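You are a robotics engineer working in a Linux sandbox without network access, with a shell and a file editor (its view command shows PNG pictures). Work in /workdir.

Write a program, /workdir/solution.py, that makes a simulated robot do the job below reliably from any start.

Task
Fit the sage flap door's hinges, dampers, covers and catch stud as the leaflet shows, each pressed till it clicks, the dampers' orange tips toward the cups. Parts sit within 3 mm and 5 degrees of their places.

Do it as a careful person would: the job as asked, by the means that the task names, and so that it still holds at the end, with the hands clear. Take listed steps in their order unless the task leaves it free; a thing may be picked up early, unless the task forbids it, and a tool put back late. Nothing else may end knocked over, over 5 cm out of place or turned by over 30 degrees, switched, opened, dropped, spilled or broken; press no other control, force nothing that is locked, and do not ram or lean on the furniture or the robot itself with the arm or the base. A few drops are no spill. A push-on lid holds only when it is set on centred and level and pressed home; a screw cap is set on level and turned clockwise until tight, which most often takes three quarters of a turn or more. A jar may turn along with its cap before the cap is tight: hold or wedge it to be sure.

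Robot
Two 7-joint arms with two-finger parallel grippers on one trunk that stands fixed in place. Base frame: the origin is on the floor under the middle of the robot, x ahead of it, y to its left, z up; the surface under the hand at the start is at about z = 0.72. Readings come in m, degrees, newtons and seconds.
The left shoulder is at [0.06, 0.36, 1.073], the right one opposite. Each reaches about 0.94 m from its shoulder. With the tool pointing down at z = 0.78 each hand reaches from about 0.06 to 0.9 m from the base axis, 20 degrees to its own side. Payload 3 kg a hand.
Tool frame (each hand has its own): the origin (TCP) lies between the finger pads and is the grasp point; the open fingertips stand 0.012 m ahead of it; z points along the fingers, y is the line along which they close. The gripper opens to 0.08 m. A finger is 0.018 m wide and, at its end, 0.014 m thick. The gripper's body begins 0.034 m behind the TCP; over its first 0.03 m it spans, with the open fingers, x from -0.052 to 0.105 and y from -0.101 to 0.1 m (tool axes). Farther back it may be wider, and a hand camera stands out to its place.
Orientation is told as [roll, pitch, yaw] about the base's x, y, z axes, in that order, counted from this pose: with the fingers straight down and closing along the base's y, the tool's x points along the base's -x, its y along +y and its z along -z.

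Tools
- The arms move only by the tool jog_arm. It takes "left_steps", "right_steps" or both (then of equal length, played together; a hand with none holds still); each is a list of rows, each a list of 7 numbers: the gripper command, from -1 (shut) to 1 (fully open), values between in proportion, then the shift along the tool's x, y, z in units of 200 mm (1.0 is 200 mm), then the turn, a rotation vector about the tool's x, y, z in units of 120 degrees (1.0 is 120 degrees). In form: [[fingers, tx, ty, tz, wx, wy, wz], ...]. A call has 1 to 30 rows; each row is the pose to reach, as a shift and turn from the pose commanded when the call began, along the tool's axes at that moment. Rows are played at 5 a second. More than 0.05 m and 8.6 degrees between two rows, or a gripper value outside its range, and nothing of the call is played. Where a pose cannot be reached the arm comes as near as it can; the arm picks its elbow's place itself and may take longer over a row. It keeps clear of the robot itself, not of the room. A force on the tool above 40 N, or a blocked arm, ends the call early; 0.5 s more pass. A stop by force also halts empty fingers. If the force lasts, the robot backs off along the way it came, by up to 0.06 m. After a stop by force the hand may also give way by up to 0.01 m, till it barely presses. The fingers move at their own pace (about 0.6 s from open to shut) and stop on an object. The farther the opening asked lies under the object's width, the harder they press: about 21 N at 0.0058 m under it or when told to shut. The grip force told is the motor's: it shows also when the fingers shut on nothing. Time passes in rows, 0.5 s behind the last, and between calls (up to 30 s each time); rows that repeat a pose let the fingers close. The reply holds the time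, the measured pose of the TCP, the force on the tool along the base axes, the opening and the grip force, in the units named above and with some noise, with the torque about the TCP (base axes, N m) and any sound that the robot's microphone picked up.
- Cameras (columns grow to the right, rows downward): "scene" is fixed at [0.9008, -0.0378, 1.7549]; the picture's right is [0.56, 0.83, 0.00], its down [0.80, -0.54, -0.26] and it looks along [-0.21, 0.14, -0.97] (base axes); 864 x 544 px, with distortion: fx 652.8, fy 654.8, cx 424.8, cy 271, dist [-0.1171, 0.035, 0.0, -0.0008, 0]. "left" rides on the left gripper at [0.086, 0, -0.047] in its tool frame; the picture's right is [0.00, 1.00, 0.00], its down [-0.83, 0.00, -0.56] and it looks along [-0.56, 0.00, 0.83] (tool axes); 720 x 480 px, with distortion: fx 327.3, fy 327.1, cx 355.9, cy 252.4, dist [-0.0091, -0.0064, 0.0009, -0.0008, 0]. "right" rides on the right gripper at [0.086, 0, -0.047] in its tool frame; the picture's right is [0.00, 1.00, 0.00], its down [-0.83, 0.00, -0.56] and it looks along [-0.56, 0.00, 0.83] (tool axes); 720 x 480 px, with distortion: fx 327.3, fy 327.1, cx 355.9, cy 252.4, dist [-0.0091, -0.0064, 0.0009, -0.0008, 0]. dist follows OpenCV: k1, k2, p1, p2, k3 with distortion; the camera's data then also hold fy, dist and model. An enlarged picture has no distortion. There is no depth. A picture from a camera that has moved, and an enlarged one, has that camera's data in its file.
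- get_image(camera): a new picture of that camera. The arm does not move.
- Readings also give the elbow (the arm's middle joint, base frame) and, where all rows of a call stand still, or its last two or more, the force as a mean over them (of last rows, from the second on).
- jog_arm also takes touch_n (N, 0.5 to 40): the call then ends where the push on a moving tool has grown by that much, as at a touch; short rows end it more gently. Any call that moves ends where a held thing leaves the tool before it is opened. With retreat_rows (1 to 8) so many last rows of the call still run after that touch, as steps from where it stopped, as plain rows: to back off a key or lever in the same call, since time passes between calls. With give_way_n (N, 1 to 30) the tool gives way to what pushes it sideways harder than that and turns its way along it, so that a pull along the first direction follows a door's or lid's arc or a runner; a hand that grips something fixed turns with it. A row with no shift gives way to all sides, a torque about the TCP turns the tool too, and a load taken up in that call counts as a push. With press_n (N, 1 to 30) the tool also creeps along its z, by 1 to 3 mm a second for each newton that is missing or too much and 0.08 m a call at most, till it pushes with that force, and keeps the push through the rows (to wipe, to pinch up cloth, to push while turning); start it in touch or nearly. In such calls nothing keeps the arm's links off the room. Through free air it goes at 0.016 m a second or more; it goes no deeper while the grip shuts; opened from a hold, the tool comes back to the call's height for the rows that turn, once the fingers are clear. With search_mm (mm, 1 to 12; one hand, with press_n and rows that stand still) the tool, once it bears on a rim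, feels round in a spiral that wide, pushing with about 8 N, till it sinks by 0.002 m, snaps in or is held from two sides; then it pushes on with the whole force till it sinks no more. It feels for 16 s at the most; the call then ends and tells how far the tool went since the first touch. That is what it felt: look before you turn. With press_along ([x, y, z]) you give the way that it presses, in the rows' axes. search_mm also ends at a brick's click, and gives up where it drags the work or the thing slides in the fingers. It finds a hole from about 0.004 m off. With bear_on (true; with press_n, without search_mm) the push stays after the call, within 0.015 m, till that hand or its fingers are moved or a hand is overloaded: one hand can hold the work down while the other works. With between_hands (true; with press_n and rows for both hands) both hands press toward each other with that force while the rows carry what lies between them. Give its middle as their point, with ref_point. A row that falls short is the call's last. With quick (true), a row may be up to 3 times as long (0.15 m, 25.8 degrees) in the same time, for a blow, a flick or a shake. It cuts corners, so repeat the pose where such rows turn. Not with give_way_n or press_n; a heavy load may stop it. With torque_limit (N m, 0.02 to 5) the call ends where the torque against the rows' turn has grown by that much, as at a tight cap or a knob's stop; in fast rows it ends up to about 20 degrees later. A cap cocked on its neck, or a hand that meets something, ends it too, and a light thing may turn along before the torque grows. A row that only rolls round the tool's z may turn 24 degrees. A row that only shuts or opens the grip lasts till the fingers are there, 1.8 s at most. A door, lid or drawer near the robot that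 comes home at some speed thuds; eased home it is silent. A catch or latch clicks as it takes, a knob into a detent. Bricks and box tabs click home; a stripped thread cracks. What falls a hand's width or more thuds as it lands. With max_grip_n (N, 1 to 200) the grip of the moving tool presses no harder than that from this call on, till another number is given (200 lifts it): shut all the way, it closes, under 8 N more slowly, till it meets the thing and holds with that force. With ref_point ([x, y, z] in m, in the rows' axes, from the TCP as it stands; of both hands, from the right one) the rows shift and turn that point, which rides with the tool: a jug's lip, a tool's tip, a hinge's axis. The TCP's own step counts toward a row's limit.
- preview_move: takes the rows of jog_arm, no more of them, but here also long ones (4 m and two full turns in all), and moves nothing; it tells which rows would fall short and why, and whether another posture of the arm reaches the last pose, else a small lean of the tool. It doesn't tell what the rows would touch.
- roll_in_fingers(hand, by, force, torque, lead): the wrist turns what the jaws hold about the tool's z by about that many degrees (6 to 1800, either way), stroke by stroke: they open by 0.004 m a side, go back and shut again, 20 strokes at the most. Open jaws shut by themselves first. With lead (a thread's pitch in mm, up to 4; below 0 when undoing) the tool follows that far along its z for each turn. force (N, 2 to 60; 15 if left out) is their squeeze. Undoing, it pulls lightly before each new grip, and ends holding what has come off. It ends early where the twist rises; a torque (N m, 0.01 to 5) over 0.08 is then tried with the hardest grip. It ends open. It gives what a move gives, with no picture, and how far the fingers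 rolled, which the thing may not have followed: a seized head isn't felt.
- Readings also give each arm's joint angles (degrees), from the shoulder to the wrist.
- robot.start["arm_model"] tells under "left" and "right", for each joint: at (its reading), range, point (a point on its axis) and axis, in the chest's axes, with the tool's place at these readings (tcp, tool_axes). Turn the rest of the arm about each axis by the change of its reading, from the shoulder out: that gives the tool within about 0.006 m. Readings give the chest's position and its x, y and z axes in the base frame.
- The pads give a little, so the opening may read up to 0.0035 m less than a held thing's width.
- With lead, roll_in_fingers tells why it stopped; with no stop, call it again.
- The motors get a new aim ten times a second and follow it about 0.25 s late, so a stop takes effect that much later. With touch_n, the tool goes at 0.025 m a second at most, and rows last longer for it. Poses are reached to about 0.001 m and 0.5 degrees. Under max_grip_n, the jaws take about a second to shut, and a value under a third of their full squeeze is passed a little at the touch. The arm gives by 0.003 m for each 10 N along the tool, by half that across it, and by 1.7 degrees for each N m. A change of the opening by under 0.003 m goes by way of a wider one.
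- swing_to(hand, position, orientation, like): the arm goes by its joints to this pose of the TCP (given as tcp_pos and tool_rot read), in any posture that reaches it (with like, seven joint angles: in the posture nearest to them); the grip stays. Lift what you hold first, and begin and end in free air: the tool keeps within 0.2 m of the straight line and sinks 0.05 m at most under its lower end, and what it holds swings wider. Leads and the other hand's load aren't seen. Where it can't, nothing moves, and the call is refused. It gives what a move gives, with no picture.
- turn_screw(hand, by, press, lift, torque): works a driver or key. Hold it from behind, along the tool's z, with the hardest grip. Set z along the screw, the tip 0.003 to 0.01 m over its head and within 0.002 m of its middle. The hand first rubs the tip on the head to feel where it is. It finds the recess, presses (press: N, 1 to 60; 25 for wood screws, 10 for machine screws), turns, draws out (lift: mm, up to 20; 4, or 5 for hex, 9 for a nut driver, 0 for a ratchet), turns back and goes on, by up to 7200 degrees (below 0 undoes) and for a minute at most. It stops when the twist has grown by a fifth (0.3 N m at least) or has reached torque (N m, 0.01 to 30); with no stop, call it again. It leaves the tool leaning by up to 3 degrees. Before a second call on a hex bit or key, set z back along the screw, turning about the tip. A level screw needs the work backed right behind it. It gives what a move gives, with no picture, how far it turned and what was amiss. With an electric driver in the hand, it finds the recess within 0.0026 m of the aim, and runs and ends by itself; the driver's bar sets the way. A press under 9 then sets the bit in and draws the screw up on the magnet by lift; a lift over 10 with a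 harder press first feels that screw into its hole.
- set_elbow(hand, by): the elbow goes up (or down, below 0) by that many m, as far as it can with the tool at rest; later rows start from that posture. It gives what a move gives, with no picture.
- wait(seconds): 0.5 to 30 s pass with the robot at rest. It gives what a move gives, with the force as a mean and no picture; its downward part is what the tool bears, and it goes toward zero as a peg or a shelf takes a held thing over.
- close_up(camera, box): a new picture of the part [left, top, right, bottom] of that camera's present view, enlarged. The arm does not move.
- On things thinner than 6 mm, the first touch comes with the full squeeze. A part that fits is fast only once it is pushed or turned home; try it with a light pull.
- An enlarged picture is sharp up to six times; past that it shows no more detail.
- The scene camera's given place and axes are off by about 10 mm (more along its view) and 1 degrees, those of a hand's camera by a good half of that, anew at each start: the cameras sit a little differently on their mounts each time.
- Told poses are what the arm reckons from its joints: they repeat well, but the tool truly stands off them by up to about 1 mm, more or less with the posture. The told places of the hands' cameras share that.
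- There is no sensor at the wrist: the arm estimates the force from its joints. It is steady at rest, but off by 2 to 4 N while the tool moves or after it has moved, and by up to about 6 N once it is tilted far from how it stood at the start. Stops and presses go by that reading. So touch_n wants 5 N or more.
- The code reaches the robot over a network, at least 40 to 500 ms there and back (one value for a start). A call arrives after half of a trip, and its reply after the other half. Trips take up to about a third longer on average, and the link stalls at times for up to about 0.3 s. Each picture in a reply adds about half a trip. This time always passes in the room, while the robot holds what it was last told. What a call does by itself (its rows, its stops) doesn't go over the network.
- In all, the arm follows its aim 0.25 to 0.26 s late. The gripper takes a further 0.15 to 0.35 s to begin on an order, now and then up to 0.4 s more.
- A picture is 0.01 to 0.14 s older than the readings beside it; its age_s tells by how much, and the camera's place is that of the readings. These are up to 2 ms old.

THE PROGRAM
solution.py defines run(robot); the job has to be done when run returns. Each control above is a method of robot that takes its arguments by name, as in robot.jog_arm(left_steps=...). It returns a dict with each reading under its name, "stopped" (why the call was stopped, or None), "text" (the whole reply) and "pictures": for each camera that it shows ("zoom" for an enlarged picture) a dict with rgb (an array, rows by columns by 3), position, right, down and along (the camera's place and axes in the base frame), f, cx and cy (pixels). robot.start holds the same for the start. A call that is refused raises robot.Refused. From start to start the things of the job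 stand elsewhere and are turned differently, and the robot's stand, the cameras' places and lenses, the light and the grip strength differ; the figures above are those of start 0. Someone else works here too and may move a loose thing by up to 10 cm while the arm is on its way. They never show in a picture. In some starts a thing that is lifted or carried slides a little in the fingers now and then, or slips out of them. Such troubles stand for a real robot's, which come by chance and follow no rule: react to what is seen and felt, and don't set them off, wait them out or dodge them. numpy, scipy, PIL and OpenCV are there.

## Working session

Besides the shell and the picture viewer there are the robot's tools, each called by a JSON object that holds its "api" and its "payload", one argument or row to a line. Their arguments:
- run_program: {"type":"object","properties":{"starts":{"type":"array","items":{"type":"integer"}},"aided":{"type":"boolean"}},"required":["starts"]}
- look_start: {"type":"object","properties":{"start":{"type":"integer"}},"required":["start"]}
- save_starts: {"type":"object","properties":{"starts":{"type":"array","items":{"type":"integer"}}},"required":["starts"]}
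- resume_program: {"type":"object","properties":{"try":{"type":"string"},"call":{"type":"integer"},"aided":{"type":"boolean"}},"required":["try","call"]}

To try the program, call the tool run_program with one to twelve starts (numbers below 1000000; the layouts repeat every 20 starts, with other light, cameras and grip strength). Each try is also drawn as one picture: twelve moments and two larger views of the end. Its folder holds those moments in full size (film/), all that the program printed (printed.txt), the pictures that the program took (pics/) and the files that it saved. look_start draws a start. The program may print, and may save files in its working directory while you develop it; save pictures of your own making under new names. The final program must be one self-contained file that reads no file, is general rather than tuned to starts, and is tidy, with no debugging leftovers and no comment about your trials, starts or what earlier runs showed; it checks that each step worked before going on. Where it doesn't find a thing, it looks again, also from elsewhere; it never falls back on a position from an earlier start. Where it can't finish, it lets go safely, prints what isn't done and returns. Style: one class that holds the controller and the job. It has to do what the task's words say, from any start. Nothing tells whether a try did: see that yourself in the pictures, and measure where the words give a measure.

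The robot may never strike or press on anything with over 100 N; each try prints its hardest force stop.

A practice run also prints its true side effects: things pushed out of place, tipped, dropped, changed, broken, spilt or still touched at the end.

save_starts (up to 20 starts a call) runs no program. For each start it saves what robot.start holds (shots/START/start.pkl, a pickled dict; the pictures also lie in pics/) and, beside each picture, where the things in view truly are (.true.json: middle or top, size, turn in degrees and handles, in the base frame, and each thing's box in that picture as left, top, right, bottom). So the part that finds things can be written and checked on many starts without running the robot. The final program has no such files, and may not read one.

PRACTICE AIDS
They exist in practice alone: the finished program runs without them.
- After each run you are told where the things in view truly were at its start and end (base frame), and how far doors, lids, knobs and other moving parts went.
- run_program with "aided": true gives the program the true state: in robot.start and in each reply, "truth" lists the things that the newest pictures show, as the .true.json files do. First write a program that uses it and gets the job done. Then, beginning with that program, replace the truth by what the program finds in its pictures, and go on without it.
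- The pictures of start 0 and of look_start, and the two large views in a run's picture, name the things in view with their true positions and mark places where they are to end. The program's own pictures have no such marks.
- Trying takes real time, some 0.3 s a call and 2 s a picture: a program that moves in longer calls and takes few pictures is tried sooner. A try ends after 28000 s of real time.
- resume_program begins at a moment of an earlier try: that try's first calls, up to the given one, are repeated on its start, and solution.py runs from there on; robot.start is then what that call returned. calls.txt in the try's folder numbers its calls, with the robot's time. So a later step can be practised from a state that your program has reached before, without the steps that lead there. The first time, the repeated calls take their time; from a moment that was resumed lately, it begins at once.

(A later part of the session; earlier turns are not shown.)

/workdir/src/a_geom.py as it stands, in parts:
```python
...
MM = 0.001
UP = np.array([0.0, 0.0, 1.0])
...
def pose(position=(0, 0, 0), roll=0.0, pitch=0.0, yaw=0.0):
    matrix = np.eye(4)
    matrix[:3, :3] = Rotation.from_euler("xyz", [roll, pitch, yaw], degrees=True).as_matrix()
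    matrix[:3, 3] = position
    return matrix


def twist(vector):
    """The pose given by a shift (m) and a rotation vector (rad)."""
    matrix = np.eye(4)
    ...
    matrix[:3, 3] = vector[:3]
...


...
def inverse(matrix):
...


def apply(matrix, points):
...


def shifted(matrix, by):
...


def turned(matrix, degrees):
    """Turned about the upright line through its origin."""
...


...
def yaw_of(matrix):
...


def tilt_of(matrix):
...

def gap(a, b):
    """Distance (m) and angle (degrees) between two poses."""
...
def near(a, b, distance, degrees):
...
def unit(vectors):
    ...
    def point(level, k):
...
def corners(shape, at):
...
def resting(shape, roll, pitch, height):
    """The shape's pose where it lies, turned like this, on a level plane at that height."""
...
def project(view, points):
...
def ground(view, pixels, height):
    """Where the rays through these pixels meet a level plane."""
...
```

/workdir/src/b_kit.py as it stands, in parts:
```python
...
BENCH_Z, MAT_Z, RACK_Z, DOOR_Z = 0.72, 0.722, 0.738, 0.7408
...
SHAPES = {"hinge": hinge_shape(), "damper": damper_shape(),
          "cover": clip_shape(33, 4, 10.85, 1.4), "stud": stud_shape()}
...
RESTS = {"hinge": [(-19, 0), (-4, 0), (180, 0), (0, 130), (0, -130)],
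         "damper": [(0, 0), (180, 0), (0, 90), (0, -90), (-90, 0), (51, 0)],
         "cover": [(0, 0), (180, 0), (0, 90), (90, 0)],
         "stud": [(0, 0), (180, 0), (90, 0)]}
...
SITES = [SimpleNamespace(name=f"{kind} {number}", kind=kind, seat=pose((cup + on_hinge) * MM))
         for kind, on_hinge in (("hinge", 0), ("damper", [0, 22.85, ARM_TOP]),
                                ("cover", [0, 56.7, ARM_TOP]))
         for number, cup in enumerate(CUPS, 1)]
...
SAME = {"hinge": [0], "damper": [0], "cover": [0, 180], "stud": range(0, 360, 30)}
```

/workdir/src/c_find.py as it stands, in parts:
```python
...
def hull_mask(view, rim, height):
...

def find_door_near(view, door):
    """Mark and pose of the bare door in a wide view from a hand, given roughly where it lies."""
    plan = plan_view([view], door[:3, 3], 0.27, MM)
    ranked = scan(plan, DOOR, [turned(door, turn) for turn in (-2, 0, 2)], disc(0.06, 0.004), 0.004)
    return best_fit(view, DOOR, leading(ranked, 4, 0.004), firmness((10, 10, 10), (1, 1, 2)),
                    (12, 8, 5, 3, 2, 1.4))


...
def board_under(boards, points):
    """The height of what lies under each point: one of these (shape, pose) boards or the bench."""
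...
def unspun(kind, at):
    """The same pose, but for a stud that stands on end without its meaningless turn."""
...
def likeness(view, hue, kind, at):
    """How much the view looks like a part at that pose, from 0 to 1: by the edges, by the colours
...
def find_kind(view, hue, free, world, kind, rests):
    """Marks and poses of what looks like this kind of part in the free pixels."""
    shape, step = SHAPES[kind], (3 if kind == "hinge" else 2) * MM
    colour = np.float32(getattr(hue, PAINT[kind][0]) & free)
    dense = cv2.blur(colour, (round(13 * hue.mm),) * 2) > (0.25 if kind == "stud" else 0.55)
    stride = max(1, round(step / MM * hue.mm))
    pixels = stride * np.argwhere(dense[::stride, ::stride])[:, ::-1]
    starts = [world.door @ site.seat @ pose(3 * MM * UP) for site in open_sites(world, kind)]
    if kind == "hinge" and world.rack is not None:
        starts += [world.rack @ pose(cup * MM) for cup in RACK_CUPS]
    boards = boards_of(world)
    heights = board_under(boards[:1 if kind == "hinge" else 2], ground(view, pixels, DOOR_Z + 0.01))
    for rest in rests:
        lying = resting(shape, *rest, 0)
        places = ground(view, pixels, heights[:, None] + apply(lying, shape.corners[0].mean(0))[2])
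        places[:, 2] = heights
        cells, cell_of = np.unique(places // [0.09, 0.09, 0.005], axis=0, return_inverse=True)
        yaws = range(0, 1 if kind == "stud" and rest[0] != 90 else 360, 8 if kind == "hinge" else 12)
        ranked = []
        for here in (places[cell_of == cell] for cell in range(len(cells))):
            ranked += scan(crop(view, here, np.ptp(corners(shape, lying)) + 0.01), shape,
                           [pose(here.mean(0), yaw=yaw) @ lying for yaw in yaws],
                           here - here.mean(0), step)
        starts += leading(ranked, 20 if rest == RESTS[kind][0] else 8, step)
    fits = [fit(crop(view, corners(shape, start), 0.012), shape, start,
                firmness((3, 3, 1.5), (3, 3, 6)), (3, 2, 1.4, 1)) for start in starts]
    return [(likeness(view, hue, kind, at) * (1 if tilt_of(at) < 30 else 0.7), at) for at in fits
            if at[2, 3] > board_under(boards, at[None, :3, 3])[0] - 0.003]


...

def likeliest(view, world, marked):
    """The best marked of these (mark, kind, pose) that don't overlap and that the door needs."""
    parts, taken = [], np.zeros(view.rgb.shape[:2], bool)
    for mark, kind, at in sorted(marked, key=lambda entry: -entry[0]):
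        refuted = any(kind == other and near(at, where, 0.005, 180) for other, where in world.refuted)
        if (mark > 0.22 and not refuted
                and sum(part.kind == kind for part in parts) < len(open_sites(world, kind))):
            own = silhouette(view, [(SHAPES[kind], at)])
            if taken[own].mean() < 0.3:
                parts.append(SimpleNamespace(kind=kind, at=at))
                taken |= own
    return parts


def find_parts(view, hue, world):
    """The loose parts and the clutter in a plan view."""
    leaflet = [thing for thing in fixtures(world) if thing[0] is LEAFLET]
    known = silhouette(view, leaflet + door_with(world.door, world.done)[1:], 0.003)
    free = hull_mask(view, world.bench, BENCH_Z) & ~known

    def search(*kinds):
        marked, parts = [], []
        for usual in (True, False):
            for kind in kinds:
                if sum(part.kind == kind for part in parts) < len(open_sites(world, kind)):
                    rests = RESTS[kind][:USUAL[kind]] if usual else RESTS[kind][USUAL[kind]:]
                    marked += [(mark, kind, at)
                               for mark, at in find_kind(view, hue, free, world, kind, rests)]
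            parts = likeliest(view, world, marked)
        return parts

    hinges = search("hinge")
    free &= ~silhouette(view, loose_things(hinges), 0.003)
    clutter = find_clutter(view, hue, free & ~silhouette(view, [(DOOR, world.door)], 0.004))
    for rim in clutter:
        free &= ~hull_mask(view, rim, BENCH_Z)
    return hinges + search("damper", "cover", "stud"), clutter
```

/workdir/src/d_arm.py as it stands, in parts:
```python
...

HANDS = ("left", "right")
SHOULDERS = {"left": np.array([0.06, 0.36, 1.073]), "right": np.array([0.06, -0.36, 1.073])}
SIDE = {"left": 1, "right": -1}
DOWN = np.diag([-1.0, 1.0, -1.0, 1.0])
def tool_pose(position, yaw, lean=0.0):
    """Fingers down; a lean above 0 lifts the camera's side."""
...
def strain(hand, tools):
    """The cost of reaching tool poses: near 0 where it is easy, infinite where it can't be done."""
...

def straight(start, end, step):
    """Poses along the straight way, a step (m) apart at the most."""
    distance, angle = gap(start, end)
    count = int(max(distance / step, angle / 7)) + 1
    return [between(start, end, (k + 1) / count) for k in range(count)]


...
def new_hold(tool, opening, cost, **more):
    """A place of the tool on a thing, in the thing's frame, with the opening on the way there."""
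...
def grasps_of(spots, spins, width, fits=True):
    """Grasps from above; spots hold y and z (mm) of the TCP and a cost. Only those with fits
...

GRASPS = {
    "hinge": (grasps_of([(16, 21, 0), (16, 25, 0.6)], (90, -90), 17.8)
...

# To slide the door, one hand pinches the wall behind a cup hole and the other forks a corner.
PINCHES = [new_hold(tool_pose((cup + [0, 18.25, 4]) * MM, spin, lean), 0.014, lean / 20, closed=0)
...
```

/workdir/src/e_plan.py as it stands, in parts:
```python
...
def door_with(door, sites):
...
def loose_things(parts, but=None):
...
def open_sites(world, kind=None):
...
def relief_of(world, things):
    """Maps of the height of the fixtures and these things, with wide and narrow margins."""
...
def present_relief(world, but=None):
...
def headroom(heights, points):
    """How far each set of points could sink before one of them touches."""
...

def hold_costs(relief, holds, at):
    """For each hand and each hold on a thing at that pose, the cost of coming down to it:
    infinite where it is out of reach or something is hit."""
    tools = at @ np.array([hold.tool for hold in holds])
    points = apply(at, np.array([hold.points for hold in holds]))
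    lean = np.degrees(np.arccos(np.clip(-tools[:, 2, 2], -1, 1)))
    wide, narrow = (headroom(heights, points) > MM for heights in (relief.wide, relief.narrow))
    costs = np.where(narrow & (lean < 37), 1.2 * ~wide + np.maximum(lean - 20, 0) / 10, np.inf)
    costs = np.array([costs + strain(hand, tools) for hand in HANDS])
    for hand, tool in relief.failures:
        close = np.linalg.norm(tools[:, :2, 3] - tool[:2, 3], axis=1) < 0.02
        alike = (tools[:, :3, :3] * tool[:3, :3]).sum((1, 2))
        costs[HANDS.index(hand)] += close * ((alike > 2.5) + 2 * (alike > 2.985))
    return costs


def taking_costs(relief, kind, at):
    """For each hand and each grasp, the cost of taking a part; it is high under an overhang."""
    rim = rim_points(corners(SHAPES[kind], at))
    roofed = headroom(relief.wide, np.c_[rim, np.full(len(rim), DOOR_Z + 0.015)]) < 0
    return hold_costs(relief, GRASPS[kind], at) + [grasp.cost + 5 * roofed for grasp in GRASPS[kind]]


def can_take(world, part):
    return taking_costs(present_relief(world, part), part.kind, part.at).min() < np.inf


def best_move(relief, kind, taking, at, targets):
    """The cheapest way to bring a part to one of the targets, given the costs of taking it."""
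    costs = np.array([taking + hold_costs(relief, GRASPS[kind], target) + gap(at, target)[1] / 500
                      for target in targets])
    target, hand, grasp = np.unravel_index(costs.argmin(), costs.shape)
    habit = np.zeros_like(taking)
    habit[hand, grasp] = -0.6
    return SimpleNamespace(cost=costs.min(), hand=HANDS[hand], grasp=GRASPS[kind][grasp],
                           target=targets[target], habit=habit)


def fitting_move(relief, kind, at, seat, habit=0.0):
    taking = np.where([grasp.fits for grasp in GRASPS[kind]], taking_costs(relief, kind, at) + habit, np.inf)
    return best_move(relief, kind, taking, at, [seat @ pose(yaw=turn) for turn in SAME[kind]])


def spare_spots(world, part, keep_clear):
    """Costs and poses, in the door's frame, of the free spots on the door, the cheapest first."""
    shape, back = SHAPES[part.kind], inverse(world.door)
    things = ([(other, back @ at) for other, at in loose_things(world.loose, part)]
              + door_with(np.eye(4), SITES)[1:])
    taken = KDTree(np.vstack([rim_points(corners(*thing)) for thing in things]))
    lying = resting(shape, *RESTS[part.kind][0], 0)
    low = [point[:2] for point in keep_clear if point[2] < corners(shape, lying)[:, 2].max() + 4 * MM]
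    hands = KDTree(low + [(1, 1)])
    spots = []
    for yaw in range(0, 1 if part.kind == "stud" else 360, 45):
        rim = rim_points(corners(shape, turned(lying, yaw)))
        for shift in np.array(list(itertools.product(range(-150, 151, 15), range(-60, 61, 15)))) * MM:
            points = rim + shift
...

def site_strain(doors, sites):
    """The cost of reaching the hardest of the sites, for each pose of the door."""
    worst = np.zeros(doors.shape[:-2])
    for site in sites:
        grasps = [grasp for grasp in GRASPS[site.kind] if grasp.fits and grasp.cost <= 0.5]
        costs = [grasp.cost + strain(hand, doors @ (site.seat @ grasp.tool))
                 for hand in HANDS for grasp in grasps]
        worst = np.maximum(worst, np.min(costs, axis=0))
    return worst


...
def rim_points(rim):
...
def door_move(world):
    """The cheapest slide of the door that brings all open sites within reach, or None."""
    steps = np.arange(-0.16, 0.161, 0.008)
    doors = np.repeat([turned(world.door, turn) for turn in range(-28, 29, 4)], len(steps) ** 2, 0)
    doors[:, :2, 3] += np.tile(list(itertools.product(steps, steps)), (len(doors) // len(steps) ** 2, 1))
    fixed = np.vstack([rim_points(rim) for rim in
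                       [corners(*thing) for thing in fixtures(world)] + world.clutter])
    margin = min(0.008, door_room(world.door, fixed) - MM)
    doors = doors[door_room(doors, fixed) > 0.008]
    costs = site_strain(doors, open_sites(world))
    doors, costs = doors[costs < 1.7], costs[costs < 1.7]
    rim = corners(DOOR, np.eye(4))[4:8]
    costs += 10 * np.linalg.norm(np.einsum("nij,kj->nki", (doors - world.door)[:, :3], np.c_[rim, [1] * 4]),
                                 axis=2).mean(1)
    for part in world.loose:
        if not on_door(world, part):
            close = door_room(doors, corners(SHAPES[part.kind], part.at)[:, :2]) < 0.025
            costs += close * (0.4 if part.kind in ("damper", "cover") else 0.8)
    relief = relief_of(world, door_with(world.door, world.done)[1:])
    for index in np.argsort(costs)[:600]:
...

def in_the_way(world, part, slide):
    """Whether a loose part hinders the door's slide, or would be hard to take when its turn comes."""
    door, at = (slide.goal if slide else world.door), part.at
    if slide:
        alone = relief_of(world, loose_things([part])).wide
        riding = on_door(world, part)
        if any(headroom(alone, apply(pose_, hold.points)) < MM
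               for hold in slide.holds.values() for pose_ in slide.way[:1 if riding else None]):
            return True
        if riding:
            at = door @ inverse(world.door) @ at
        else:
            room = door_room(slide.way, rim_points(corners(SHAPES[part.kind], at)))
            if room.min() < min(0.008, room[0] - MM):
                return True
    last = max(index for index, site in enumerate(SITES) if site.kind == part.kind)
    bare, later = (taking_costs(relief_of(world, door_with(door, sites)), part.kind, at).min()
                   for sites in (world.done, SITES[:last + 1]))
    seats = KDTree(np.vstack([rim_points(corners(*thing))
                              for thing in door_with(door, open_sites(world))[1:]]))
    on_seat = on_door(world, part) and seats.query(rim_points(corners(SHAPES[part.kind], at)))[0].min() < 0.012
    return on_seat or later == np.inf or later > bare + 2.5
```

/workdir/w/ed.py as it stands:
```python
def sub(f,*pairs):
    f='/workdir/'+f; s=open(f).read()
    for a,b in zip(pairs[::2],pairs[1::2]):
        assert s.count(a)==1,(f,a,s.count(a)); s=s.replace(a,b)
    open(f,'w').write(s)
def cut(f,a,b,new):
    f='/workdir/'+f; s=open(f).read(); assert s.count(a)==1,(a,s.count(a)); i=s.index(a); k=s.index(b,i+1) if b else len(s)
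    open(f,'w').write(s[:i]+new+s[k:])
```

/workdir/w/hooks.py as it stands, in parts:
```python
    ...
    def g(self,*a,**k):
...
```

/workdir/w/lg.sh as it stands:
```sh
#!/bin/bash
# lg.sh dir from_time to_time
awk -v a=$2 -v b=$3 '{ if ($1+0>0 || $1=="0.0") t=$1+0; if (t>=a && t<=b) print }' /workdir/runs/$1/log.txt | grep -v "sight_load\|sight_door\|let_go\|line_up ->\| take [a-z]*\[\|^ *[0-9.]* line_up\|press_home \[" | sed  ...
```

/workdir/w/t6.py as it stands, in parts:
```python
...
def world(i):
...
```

```bash
cd /workdir; grep -n "fit_part\|##\|slide_door\|set_aside\|put_down" runs/014_start45/log.txt | cut -c1-110 | head -34; echo; t=$(grep "## Setback: the cover slipped" runs/014_start47/log.txt | head -1 | awk '{print int($1)}'); w/lg.sh 014_start47 $((t-12)) $((t+30)) 230; grep -h -B1 "## Setback: the cover slipped" runs/014_start45/log.txt | cut -c1-300
```

```text
29:  78.6 slide_door goal[718.9 -76.2 740.8 | 0.0 0.0 -76.6]
52: 169.2 fit_part hinge[609.5 131.3 737.1 | -17.7 -1.2 5.0] hinge 1
89: 235.2 fit_part hinge[568.2 -98.6 737.2 | -16.7 -1.9 47.5] hinge 2
96: 256.8 ## Setback: the hinge isn't where it was seen.
107: 272.5 set_aside damper[504.3 -2.5 729.7 | -0.6 -0.0 150.2]
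117: 324.6 put_down [633.6 57.2 749.5 | 0.0 0.0 -75.1]
120: 336.8 set_aside cover[586.4 -180.1 731.6 | -0.1 -0.6 44.3]
130: 373.3 put_down [650.9 -31.4 751.6 | 0.0 0.0 -75.1]
134: 389.3 set_aside cover[650.9 -31.4 751.6 | 0.0 0.0 -75.1]
144: 414.3 put_down [650.9 -31.4 751.6 | 0.0 0.0 -75.1]
147: 421.8 set_aside cover[650.9 -31.4 751.6 | 0.0 0.0 -75.1]
157: 442.1 put_down [650.9 -31.4 751.6 | 0.0 0.0 -75.1]
160: 449.8 set_aside cover[650.9 -31.4 751.6 | 0.0 0.0 -75.1]
170: 472.0 put_down [650.9 -31.4 751.6 | 0.0 0.0 -75.1]
173: 480.2 set_aside cover[650.9 -31.4 751.6 | 0.0 0.0 -75.1]
183: 502.1 put_down [650.9 -31.4 751.6 | 0.0 0.0 -75.1]
186: 510.1 set_aside cover[650.9 -31.4 751.6 | 0.0 0.0 -75.1]
196: 531.0 put_down [650.9 -31.4 751.6 | 0.0 0.0 -75.1]
199: 538.7 set_aside cover[650.9 -31.4 751.6 | 0.0 0.0 -75.1]
209: 561.2 put_down [650.9 -31.4 751.6 | 0.0 0.0 -75.1]
212: 568.9 set_aside cover[650.9 -31.4 751.6 | 0.0 0.0 -75.1]
222: 591.5 put_down [650.9 -31.4 751.6 | 0.0 0.0 -75.1]
225: 599.3 set_aside cover[650.9 -31.4 751.6 | 0.0 0.0 -75.1]
235: 621.4 put_down [650.9 -31.4 751.6 | 0.0 0.0 -75.1]
238: 629.1 set_aside cover[650.9 -31.4 751.6 | 0.0 0.0 -75.1]
248: 651.6 put_down [650.9 -31.4 751.6 | 0.0 0.0 -75.1]
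251: 659.2 set_aside cover[650.9 -31.4 751.6 | 0.0 0.0 -75.1]
261: 681.8 put_down [650.9 -31.4 751.6 | 0.0 0.0 -75.1]
263: 685.4 ## Setback: the cover slipped out of the fingers.
279: 698.6 fit_part hinge[508.9 -83.6 737.2 | -16.3 -2.1 45.5] hinge 2
326: 764.2 fit_part damper[634.6 58.3 749.4 | 0.6 0.0 -74.8] damper 1
374: 808.0 set_aside cover[431.2 -5.6 731.6 | 0.1 0.2 31.5]
392: 849.1 put_down [627.6 57.0 753.2 | -0.2 0.1 -75.1]
399: 859.8 set_aside stud[425.9 236.6 730.0 | 0.2 0.4 0.1]

 173.3 play right 9 {'touch_n': 8} left [-0.1 0. -0.3] 0.1deg z 734.7 F [-0.7, -0.1, -0.6] w 0.036
 174.9 play right 3 {} left [0. 0. 0.1] 0.0deg z 734.8 F [-0.73, -0.18, -0.21] w 0.024
 176.2 play right 3 {} left [ 0.7 -0.2 0. ] 0.0deg z 759.8 F [0.8, 0.4, -1.5] w 0.024
 176.2 put_down [735.2 -80.6 751.7 | 0.0 0.0 -90.8]
 180.0 play right 13 {} left [-10. -29.2 0.4] 20.4deg z 776.9 F [0.2, 0.0, -1.5] w 0.0 stopped in row 12 (right hand): the held thing left the tool; the commanded pose is now the measured one J [-13.0, 63.9, 44.9, 82.1, -50.5, 55.
 180.0 ## Setback: the cover slipped out of the fingers.
 180.0 recover
 183.5 survey
 193.0 fit o023_site 0.71 [694.6 47.5 741.4 | 0.0 0.1 -45.8]
 193.0 parts o024_survey 19s door [694.6 47.3 740.8 | 0.0 0.0 -45.8] clutter 6 
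 hinge[533.3 259.1 737.9 | -1.7 -2.0 -45.6] 
 hinge[441.3 167.1 737.8 | -1.2 -0.8 -44.6] 
 cover[493.4 -31.3 731.8 | -1.0 -2.4 46.1] 
 cover[706.1 -151.5 731.9 | 1.2 -1.5 47.8] 
 stud[521.4 24.6 729.9 | -0.2 -0.1 0.1] 
 damper[440.2 262.1 729.5 | -0.6 0.2 -99.6] 
 damper[591.0 -54.9 729.8 | 0.3 0.0 -3.1]
 193.0 set_aside cover[706.1 -151.5 731.9 | 1.2 -1.5 47.8]
 193.0 approach cover[706.1 -151.5 731.9 | 1.2 -1.5 47.8] 
 685.4      play right 6 {'touch_n': 6} left [ 0.3  1.  13.5] 0.3deg z 768.4 F [0.6, -0.4, 0.3] w 0.002 stops so far: 1, the hardest at 40 N stopped in row 5 (right hand): the force on the tool passed its limit at 40 N (the readings are from after the stop); the commanded pose is now the measured on
 685.4 ## Setback: the cover slipped out of the fingers.
--
4671.1      play left 1 {} left [0.  0.4 0.4] 0.3deg z 781.2 F [1.7, 1.4, -0.3] w 0.0 stops so far: 1, the hardest at 40 N stopped in row 1 (left hand): the held thing left the tool; the commanded pose is now the measured one
4671.1 ## Setback: the cover slipped out of the fingers.
--
8807.8      play left 6 {'touch_n': 6} left [-0.4  0.1 20. ] 0.3deg z 774.6 F [1.9, 0.7, -2.3] w 0.0 stops so far: 1, the hardest at 40 N stopped in row 2 (left hand): the held thing left the tool; the commanded pose is now the measured one
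8807.8 ## Setback: the cover slipped out of the fingers.
```

```bash
cd /workdir; cp -r src old/src_014; python3 - <<'E'
import sys; sys.path.insert(0,'w')
from ed import *
# ---- grasps
f='src/d_arm.py'
cut(f,'GRASPS = {','# To slide the door','''def grasps_round(centre, spins, width, leans=range(50, 311, 10), depths=(0, 4, 8, 11)):
    """Grasps for a part that doesn't lie the right way up; the TCP stays depth (mm) short of
    the centre."""
    return [new_hold(tool_pose(np.multiply(centre, MM), spin, lean) @ pose(-depth * MM * UP),
                     (width + 12) * MM, depth / 8, width=width * MM, fits=False)
            for spin, lean, depth in itertools.product(spins, leans, depths)]


SIDEWISE, ENDWISE = (90, -90), (0, 180)
GRASPS = {
    "hinge": (grasps_of([(16, 21, 0), (16, 25, 0.6)], SIDEWISE, 17.8)
              + grasps_of([(28, 23, 0.8), (50, 24, 1.2)], SIDEWISE, 17.8, fits=False)
              + grasps_round((0, 0, -6), ENDWISE, 34.6, depths=(4, 8))),
    "damper": (grasps_of([(0, 10, 0), (0, 15, 0.6)], SIDEWISE, 24.3)
               + grasps_of([(-6, 13, 1.5)], ENDWISE, 39.1, fits=False)
               + grasps_round((0, 0, 5), SIDEWISE, 24.3)
               + grasps_round((0, -6, 8), ENDWISE, 39.1, depths=(0, 4, 7))),
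    "cover": (grasps_of([(0, 5, 0), (0, 8.5, 0.6)], SIDEWISE, 24.3)
              + grasps_of([(0, 8.5, 1.5)], ENDWISE, 33, fits=False)
              + grasps_round((0, 0, -2), SIDEWISE, 24.3)
              + grasps_round((0, 0, 1), ENDWISE, 33, depths=(0, 4, 7))),
    "stud": (grasps_of([(0, 14.5, 0)], SAME["stud"], 18)
             + grasps_round((0, 0, 5.5), SIDEWISE, 18, leans=(110, 120, 130, 230, 240, 250))
             + grasps_round((0, 0, -13), SAME["stud"], 7.6, leans=[180], depths=[0]))}

''')
sub(f,'''def straight(start''','''def meeting_pose(tools):
    """The pose in the air at which a part is handed over, given both hands' poses on it."""
    left_on_top = tools["left"][2, 2] < 0
    poses = np.array([pose((0.47, 0, 1.0), pitch=turn) @ pose(roll=-90 if left_on_top else 90)
                      for turn in range(0, 360, 15)])
    costs = [strain(hand, poses @ tools[hand]) + (poses @ tools[hand])[:, 2, 0] / -10
             for hand in HANDS]
    return poses[np.sum(costs, axis=0).argmin()]


def straight(start''',
'''HANDS = ("left", "right")
''','''HANDS = ("left", "right")
OTHER = {"left": "right", "right": "left"}
''')
# ---- planner
f='src/e_plan.py'
cut(f,'def hold_costs(','    for hand, tool in relief.failures','''def hold_costs(relief, holds, at):
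    """For each hand and each hold on a thing at that pose, the cost of coming down to it:
    infinite where it is out of reach or something is hit."""
    tools = at @ np.array([hold.tool for hold in holds])
    lean = np.degrees(np.arccos(np.clip(-tools[:, 2, 2], -1, 1)))
    costs = np.array([strain(hand, tools) for hand in HANDS]) + np.maximum(lean - 20, 0) / 10
    costs[:, lean > 43] = np.inf
    viable = np.flatnonzero(costs.min(0) < np.inf)
    if len(viable):
        points = apply(at, np.array([holds[index].points for index in viable]))
        wide, narrow = (headroom(heights, points) > MM for heights in (relief.wide, relief.narrow))
        costs[:, viable] += np.where(narrow, 1.2 * ~wide, np.inf)
''')
cut(f,'def taking_costs(','def site_strain(','''def taking_costs(relief, kind, at):
    """For each hand and each grasp, the cost of taking a part; it is high under an overhang."""
    rim = rim_points(corners(SHAPES[kind], at))
    roofed = headroom(relief.wide, np.c_[rim, np.full(len(rim), DOOR_Z + 0.015)]) < 0
    return hold_costs(relief, GRASPS[kind], at) + 5 * roofed + [g.cost for g in GRASPS[kind]]


def taking_now(world, part):
    return taking_costs(present_relief(world, part), part.kind, part.at)


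def only(costs, kind, test):
    """The costs of those grasps alone that pass the test."""
    return np.where([test(grasp) for grasp in GRASPS[kind]], costs, np.inf)


def best_move(relief, kind, taking, at, targets):
    """The cheapest way to bring a part to one of the targets, given the costs of taking it."""
    usable = np.flatnonzero(taking.min(0) < np.inf)
    if not len(usable):
        return SimpleNamespace(cost=np.inf)
    grasps = [GRASPS[kind][index] for index in usable]
    costs = np.array([taking[:, usable] + hold_costs(relief, grasps, target)
                      + gap(at, target)[1] / 500 for target in targets])
    target, hand, grasp = np.unravel_index(costs.argmin(), costs.shape)
    return SimpleNamespace(cost=costs.min(), hand=HANDS[hand], grasp=grasps[grasp],
                           target=targets[target], index=(hand, usable[grasp]))


def fitting_move(relief, kind, taking, at, seat):
    return best_move(relief, kind, only(taking, kind, lambda grasp: grasp.fits), at,
                     [seat @ pose(yaw=turn) for turn in SAME[kind]])


def next_rest(part):
    """How to set a part down next: upright where the wrist can turn it that far, else tipped so
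    that it falls upright, or else onto its back, from which the other hand can take it over."""
    shape, tilt = SHAPES[part.kind], tilt_of(part.at)
    if tilt < (35 if part.kind == "stud" else 60) or tilt > 150:
        return resting(shape, *RESTS[part.kind][0], 0)
    turn = min(55, 180 - tilt) if part.kind == "stud" or tilt > 110 else -55
    axis = unit(np.cross(UP, part.at[:3, 2]))
    tipped = twist(np.r_[0, 0, 0, axis * np.radians(turn)]) @ part.at
    roll, pitch, _ = Rotation.from_matrix(tipped[:3, :3]).as_euler("xyz", degrees=True)
    return resting(shape, roll, pitch, MM)


def spare_spots(world, part, lying, keep_clear):
    """Costs and poses, in the door's frame, of the free spots on the door, the cheapest first."""
    shape, back = SHAPES[part.kind], inverse(world.door)
    things = ([(other, back @ at) for other, at in loose_things(world.loose, part)]
              + door_with(np.eye(4), SITES)[1:])
    taken = KDTree(np.vstack([rim_points(corners(*thing)) for thing in things]))
    top = corners(shape, lying)[:, 2].max() + 4 * MM
    hands = KDTree([point[:2] for point in keep_clear if point[2] < top] + [(1, 1)])
    upright = tilt_of(lying) < 25
    limits = np.array([0.172, 0.082]) - (0 if upright else 0.015)
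    spots = []
    for yaw in range(0, 1 if part.kind == "stud" and upright else 360, 45):
        rim = rim_points(corners(shape, turned(lying, yaw)))
        for shift in itertools.product(np.linspace(-0.15, 0.15, 21), np.linspace(-0.06, 0.06, 9)):
            points = rim + shift
            if (np.abs(points) < limits).all() and hands.query(points)[0].min() > 0.015:
                spot, room = shifted(turned(lying, yaw), [*shift, 0]), taken.query(points)[0].min()
                if room > 0.022:
                    spots.append((4 * gap(world.door @ spot, part.at)[0] + 40 * max(0, 0.04 - room)
                                  + upright * min(yaw, 360 - yaw) / 400, spot))
    return sorted(spots, key=lambda entry: entry[0])


def spare_move(world, part, taking):
    """The cheapest move of a part to a free spot on the door, from which it can be fitted later."""
    slide, kind, lying = world.slide, part.kind, next_rest(part)
    door = slide.goal if slide else world.door
    keep_clear = np.vstack([hold.points for hold in slide.holds.values()]) if slide else ()
    relief, later = present_relief(world, part), relief_of(world, door_with(door, world.done))
    best, tried = SimpleNamespace(cost=np.inf), 0
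    for cost, spot in spare_spots(world, part, lying, keep_clear):
        move = best_move(relief, kind, taking, part.at, [world.door @ spot])
        move.cost += cost
        if move.cost < best.cost and tilt_of(lying) < 25:
            again = taking_costs(later, kind, door @ spot)
            then = [fitting_move(later, kind, again, door @ spot, door @ site.seat).cost
                    for site in open_sites(world, kind)]
            move.cost += min(then) / 2 + np.minimum(then, 10).mean() / 2
        best = min(best, move, key=lambda entry: entry.cost)
        tried += best.cost < np.inf
        if tried > 150:
            break
    return best


''')
sub(f,'''    costs = site_strain(doors, open_sites(world))
    doors, costs = doors[costs < 1.7], costs[costs < 1.7]
''','''    costs = site_strain(pose((0.006, 0, 0)) @ doors, open_sites(world))
    doors, costs = doors[costs < 1.7], costs[costs < 1.7]
''',
'''def in_the_way(world, part, slide):''','''def in_the_way(world, part):''',
'''    door, at = (slide.goal if slide else world.door), part.at
    if slide:
        alone = relief_of(world, loose_things([part])).wide
''','''    slide, at = world.slide, part.at
    door = slide.goal if slide else world.door
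    if slide:
        alone = relief_of(world, loose_things([part])).wide
        alone[alone == relief_of(world, []).wide] = 0
''')
# ---- finding
f='src/c_find.py'
cut(f,'def likeliest(','def find_parts(','''def likeliest(world, found):
    """The best marked of these parts that don't overlap and that the door needs."""
    parts = []
    for part in sorted(found, key=lambda entry: -entry.mark):
        needed = sum(other.kind == part.kind for other in parts) < len(open_sites(world, part.kind))
        if needed and part.mark > 0.22 and not any(overlap(part, other) for other in parts):
            parts.append(part)
    return parts


''')
sub(f,'''def likeliest(''','''def overlap(part, other):
    """Whether two parts take up much the same place on the bench."""
    bodies = [cv2.convexHull(np.float32(apply(one.at, SHAPES[one.kind].corners[0])[:, :2] / MM))
              for one in (part, other)]
    return cv2.intersectConvexConvex(*bodies)[0] > 0.15 * min(map(cv2.contourArea, bodies))


def likeliest(''',
'''                    marked += [(mark, kind, at)
                               for mark, at in find_kind(view, hue, free, world, kind, rests)]
            parts = likeliest(view, world, marked)
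''','''                    found += find_kind(view, hue, free, world, kind, rests)
            parts = likeliest(world, found)
''','marked, parts = [], []','found, parts = [], []',
'''    """Marks and poses of what looks like this kind of part in the free pixels."""''','''    """All that looks like this kind of part in the free pixels."""''',
'''    return [(likeness(view, hue, kind, at) * (1 if tilt_of(at) < 30 else 0.7), at) for at in fits
            if at[2, 3] > board_under(boards, at[None, :3, 3])[0] - 0.003]
''','''    found = []
    for at in fits:
        doubts = (tilt_of(at) > 30) + sum(kind == other and near(at, where, 0.008, 181)
                                          for other, where in world.refuted)
        if at[2, 3] > board_under(boards, at[None, :3, 3])[0] - 0.003:
            found.append(SimpleNamespace(kind=kind, at=unspun(kind, at), set_aside=False,
                                         mark=likeness(view, hue, kind, at) * 0.7 ** doubts))
    return found
''',
'''def find_door_near(''','''def laid_flat(view, door):
    """The level pose, at the door's known height, that shows at the same place in the view."""
    return pose(ground(view, project(view, door[:3, 3]), DOOR_Z), yaw=yaw_of(door))


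def find_door_near(''',
'''    free = hull_mask(view, world.bench, BENCH_Z) & ~known
''','''    free = hull_mask(view, world.bench, BENCH_Z) & ~known & (view.rgb[..., 0] > 0)
''')
E
cat w/t9.py
```

```text
# offline survey test on old plans and saved surveys
from t2 import *
import resource
from multiprocessing import Pool
cv2.setNumThreads(1)
def one(i):
    t0=time.time(); pl,D,truth=load(i%20)
    if i>=20: pl,w0=survey_of(sorted(glob.glob(f'runs/*_start{i}/*survey.pkl'))[0])
    d=find_door(pl,[]); tint=door_tint(pl,D)
    p2=plan_view([pl],np.r_[D[:2,3],BENCH_Z],0.56,0.0014); hue=colours(p2,tint)
    w=SimpleNamespace(door=D,bench=find_bench(p2,hue,D),leaflet=find_leaflet(p2,hue),done=[],refuted=[]); w.rack=find_rack(p2,hue,D,w.bench)
    parts,w.clutter=find_parts(pl,colours(pl,tint),w)
    if i<20: pickle.dump((w,parts),open(f'data/found{i}.pkl','wb'))
    o=['door %.1f %.1f'%(gap(d,D)[0]*1e3,gap(d,D)[1]),'L' if w.leaflet is not None else 'no-leaflet','R' if w.rack is not None else 'no-rack']
    for x in truth[1:8]:
        kind=[k for k in SHAPES if k in x['name']][0]
        e=[(np.linalg.norm(middle_of(kind,p.at)[:2]-x['centre'][:2]),p) for p in parts if p.kind==kind]
        if not e: o.append('MISSING-'+kind); continue
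        d,p=min(e,key=lambda e:e[0]); dy=0 if kind=='stud' else abs((yaw_of(p.at)-x['yaw']+90*(1+(kind!='cover')))%(180*(1+(kind!='cover')))-90*(1+(kind!='cover')))
        dz=(middle_of(kind,p.at)[2]-x['centre'][2])*1e3
        o.append('%s%d,%d%s'%(kind[0],d*1e3,dz,'!!' if d>.008 or dy>6 or abs(tilt_of(p.at)-x['tilt'])>10 else ''))
    o+=['m',*['%d'%(100*likeness(pl,colours(pl,tint),p.kind,p.at)) for p in parts]]
    return '%2d '%i+' '.join(o)+' %.0fs %dMB'%(time.time()-t0,resource.getrusage(0).ru_maxrss/1e3)
if __name__=='__main__':
    for r in Pool(2).imap(one,[int(a) for a in sys.argv[1:]] or list(range(24))+[25,27,28,29,31,32]): print(r,flush=True)
```

```bash
cd /workdir; grep -c "def next_rest\|def grasps_round\|def meeting_pose\|def overlap\|def laid_flat" src/*.py; sed -n '/def sight_door/,$p' src/f_job.py | head -5; grep -n "    def " src/f_job.py | awk '{print $3}' | cut -d'(' -f1 | tr '\n' ' '
```

```text
src/a_geom.py:0
src/b_kit.py:0
src/c_find.py:2
src/d_arm.py:2
src/e_plan.py:1
src/f_job.py:0
    def sight_door(self, view, spot):
        """Measures the door round a spot, given in its frame, in a close view."""
        at = self.world.door @ spot
        mark, at = locate(view, merged(door_with(inverse(spot), self.world.done)), [at],
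                          disc(0.009, 1.5 * MM), firmness((3, 3, 0.7), (0.4, 0.4, 0.7)))
__init__ tool width push play follow move rise feel_down set_fingers travel park hover carrier zoom look calibrate_hand calibrate survey sight_door sight_part sight_site sight_load approach take let_go put_down set_aside line_up press_home fit_part inspect slide_door advance recover work 
```

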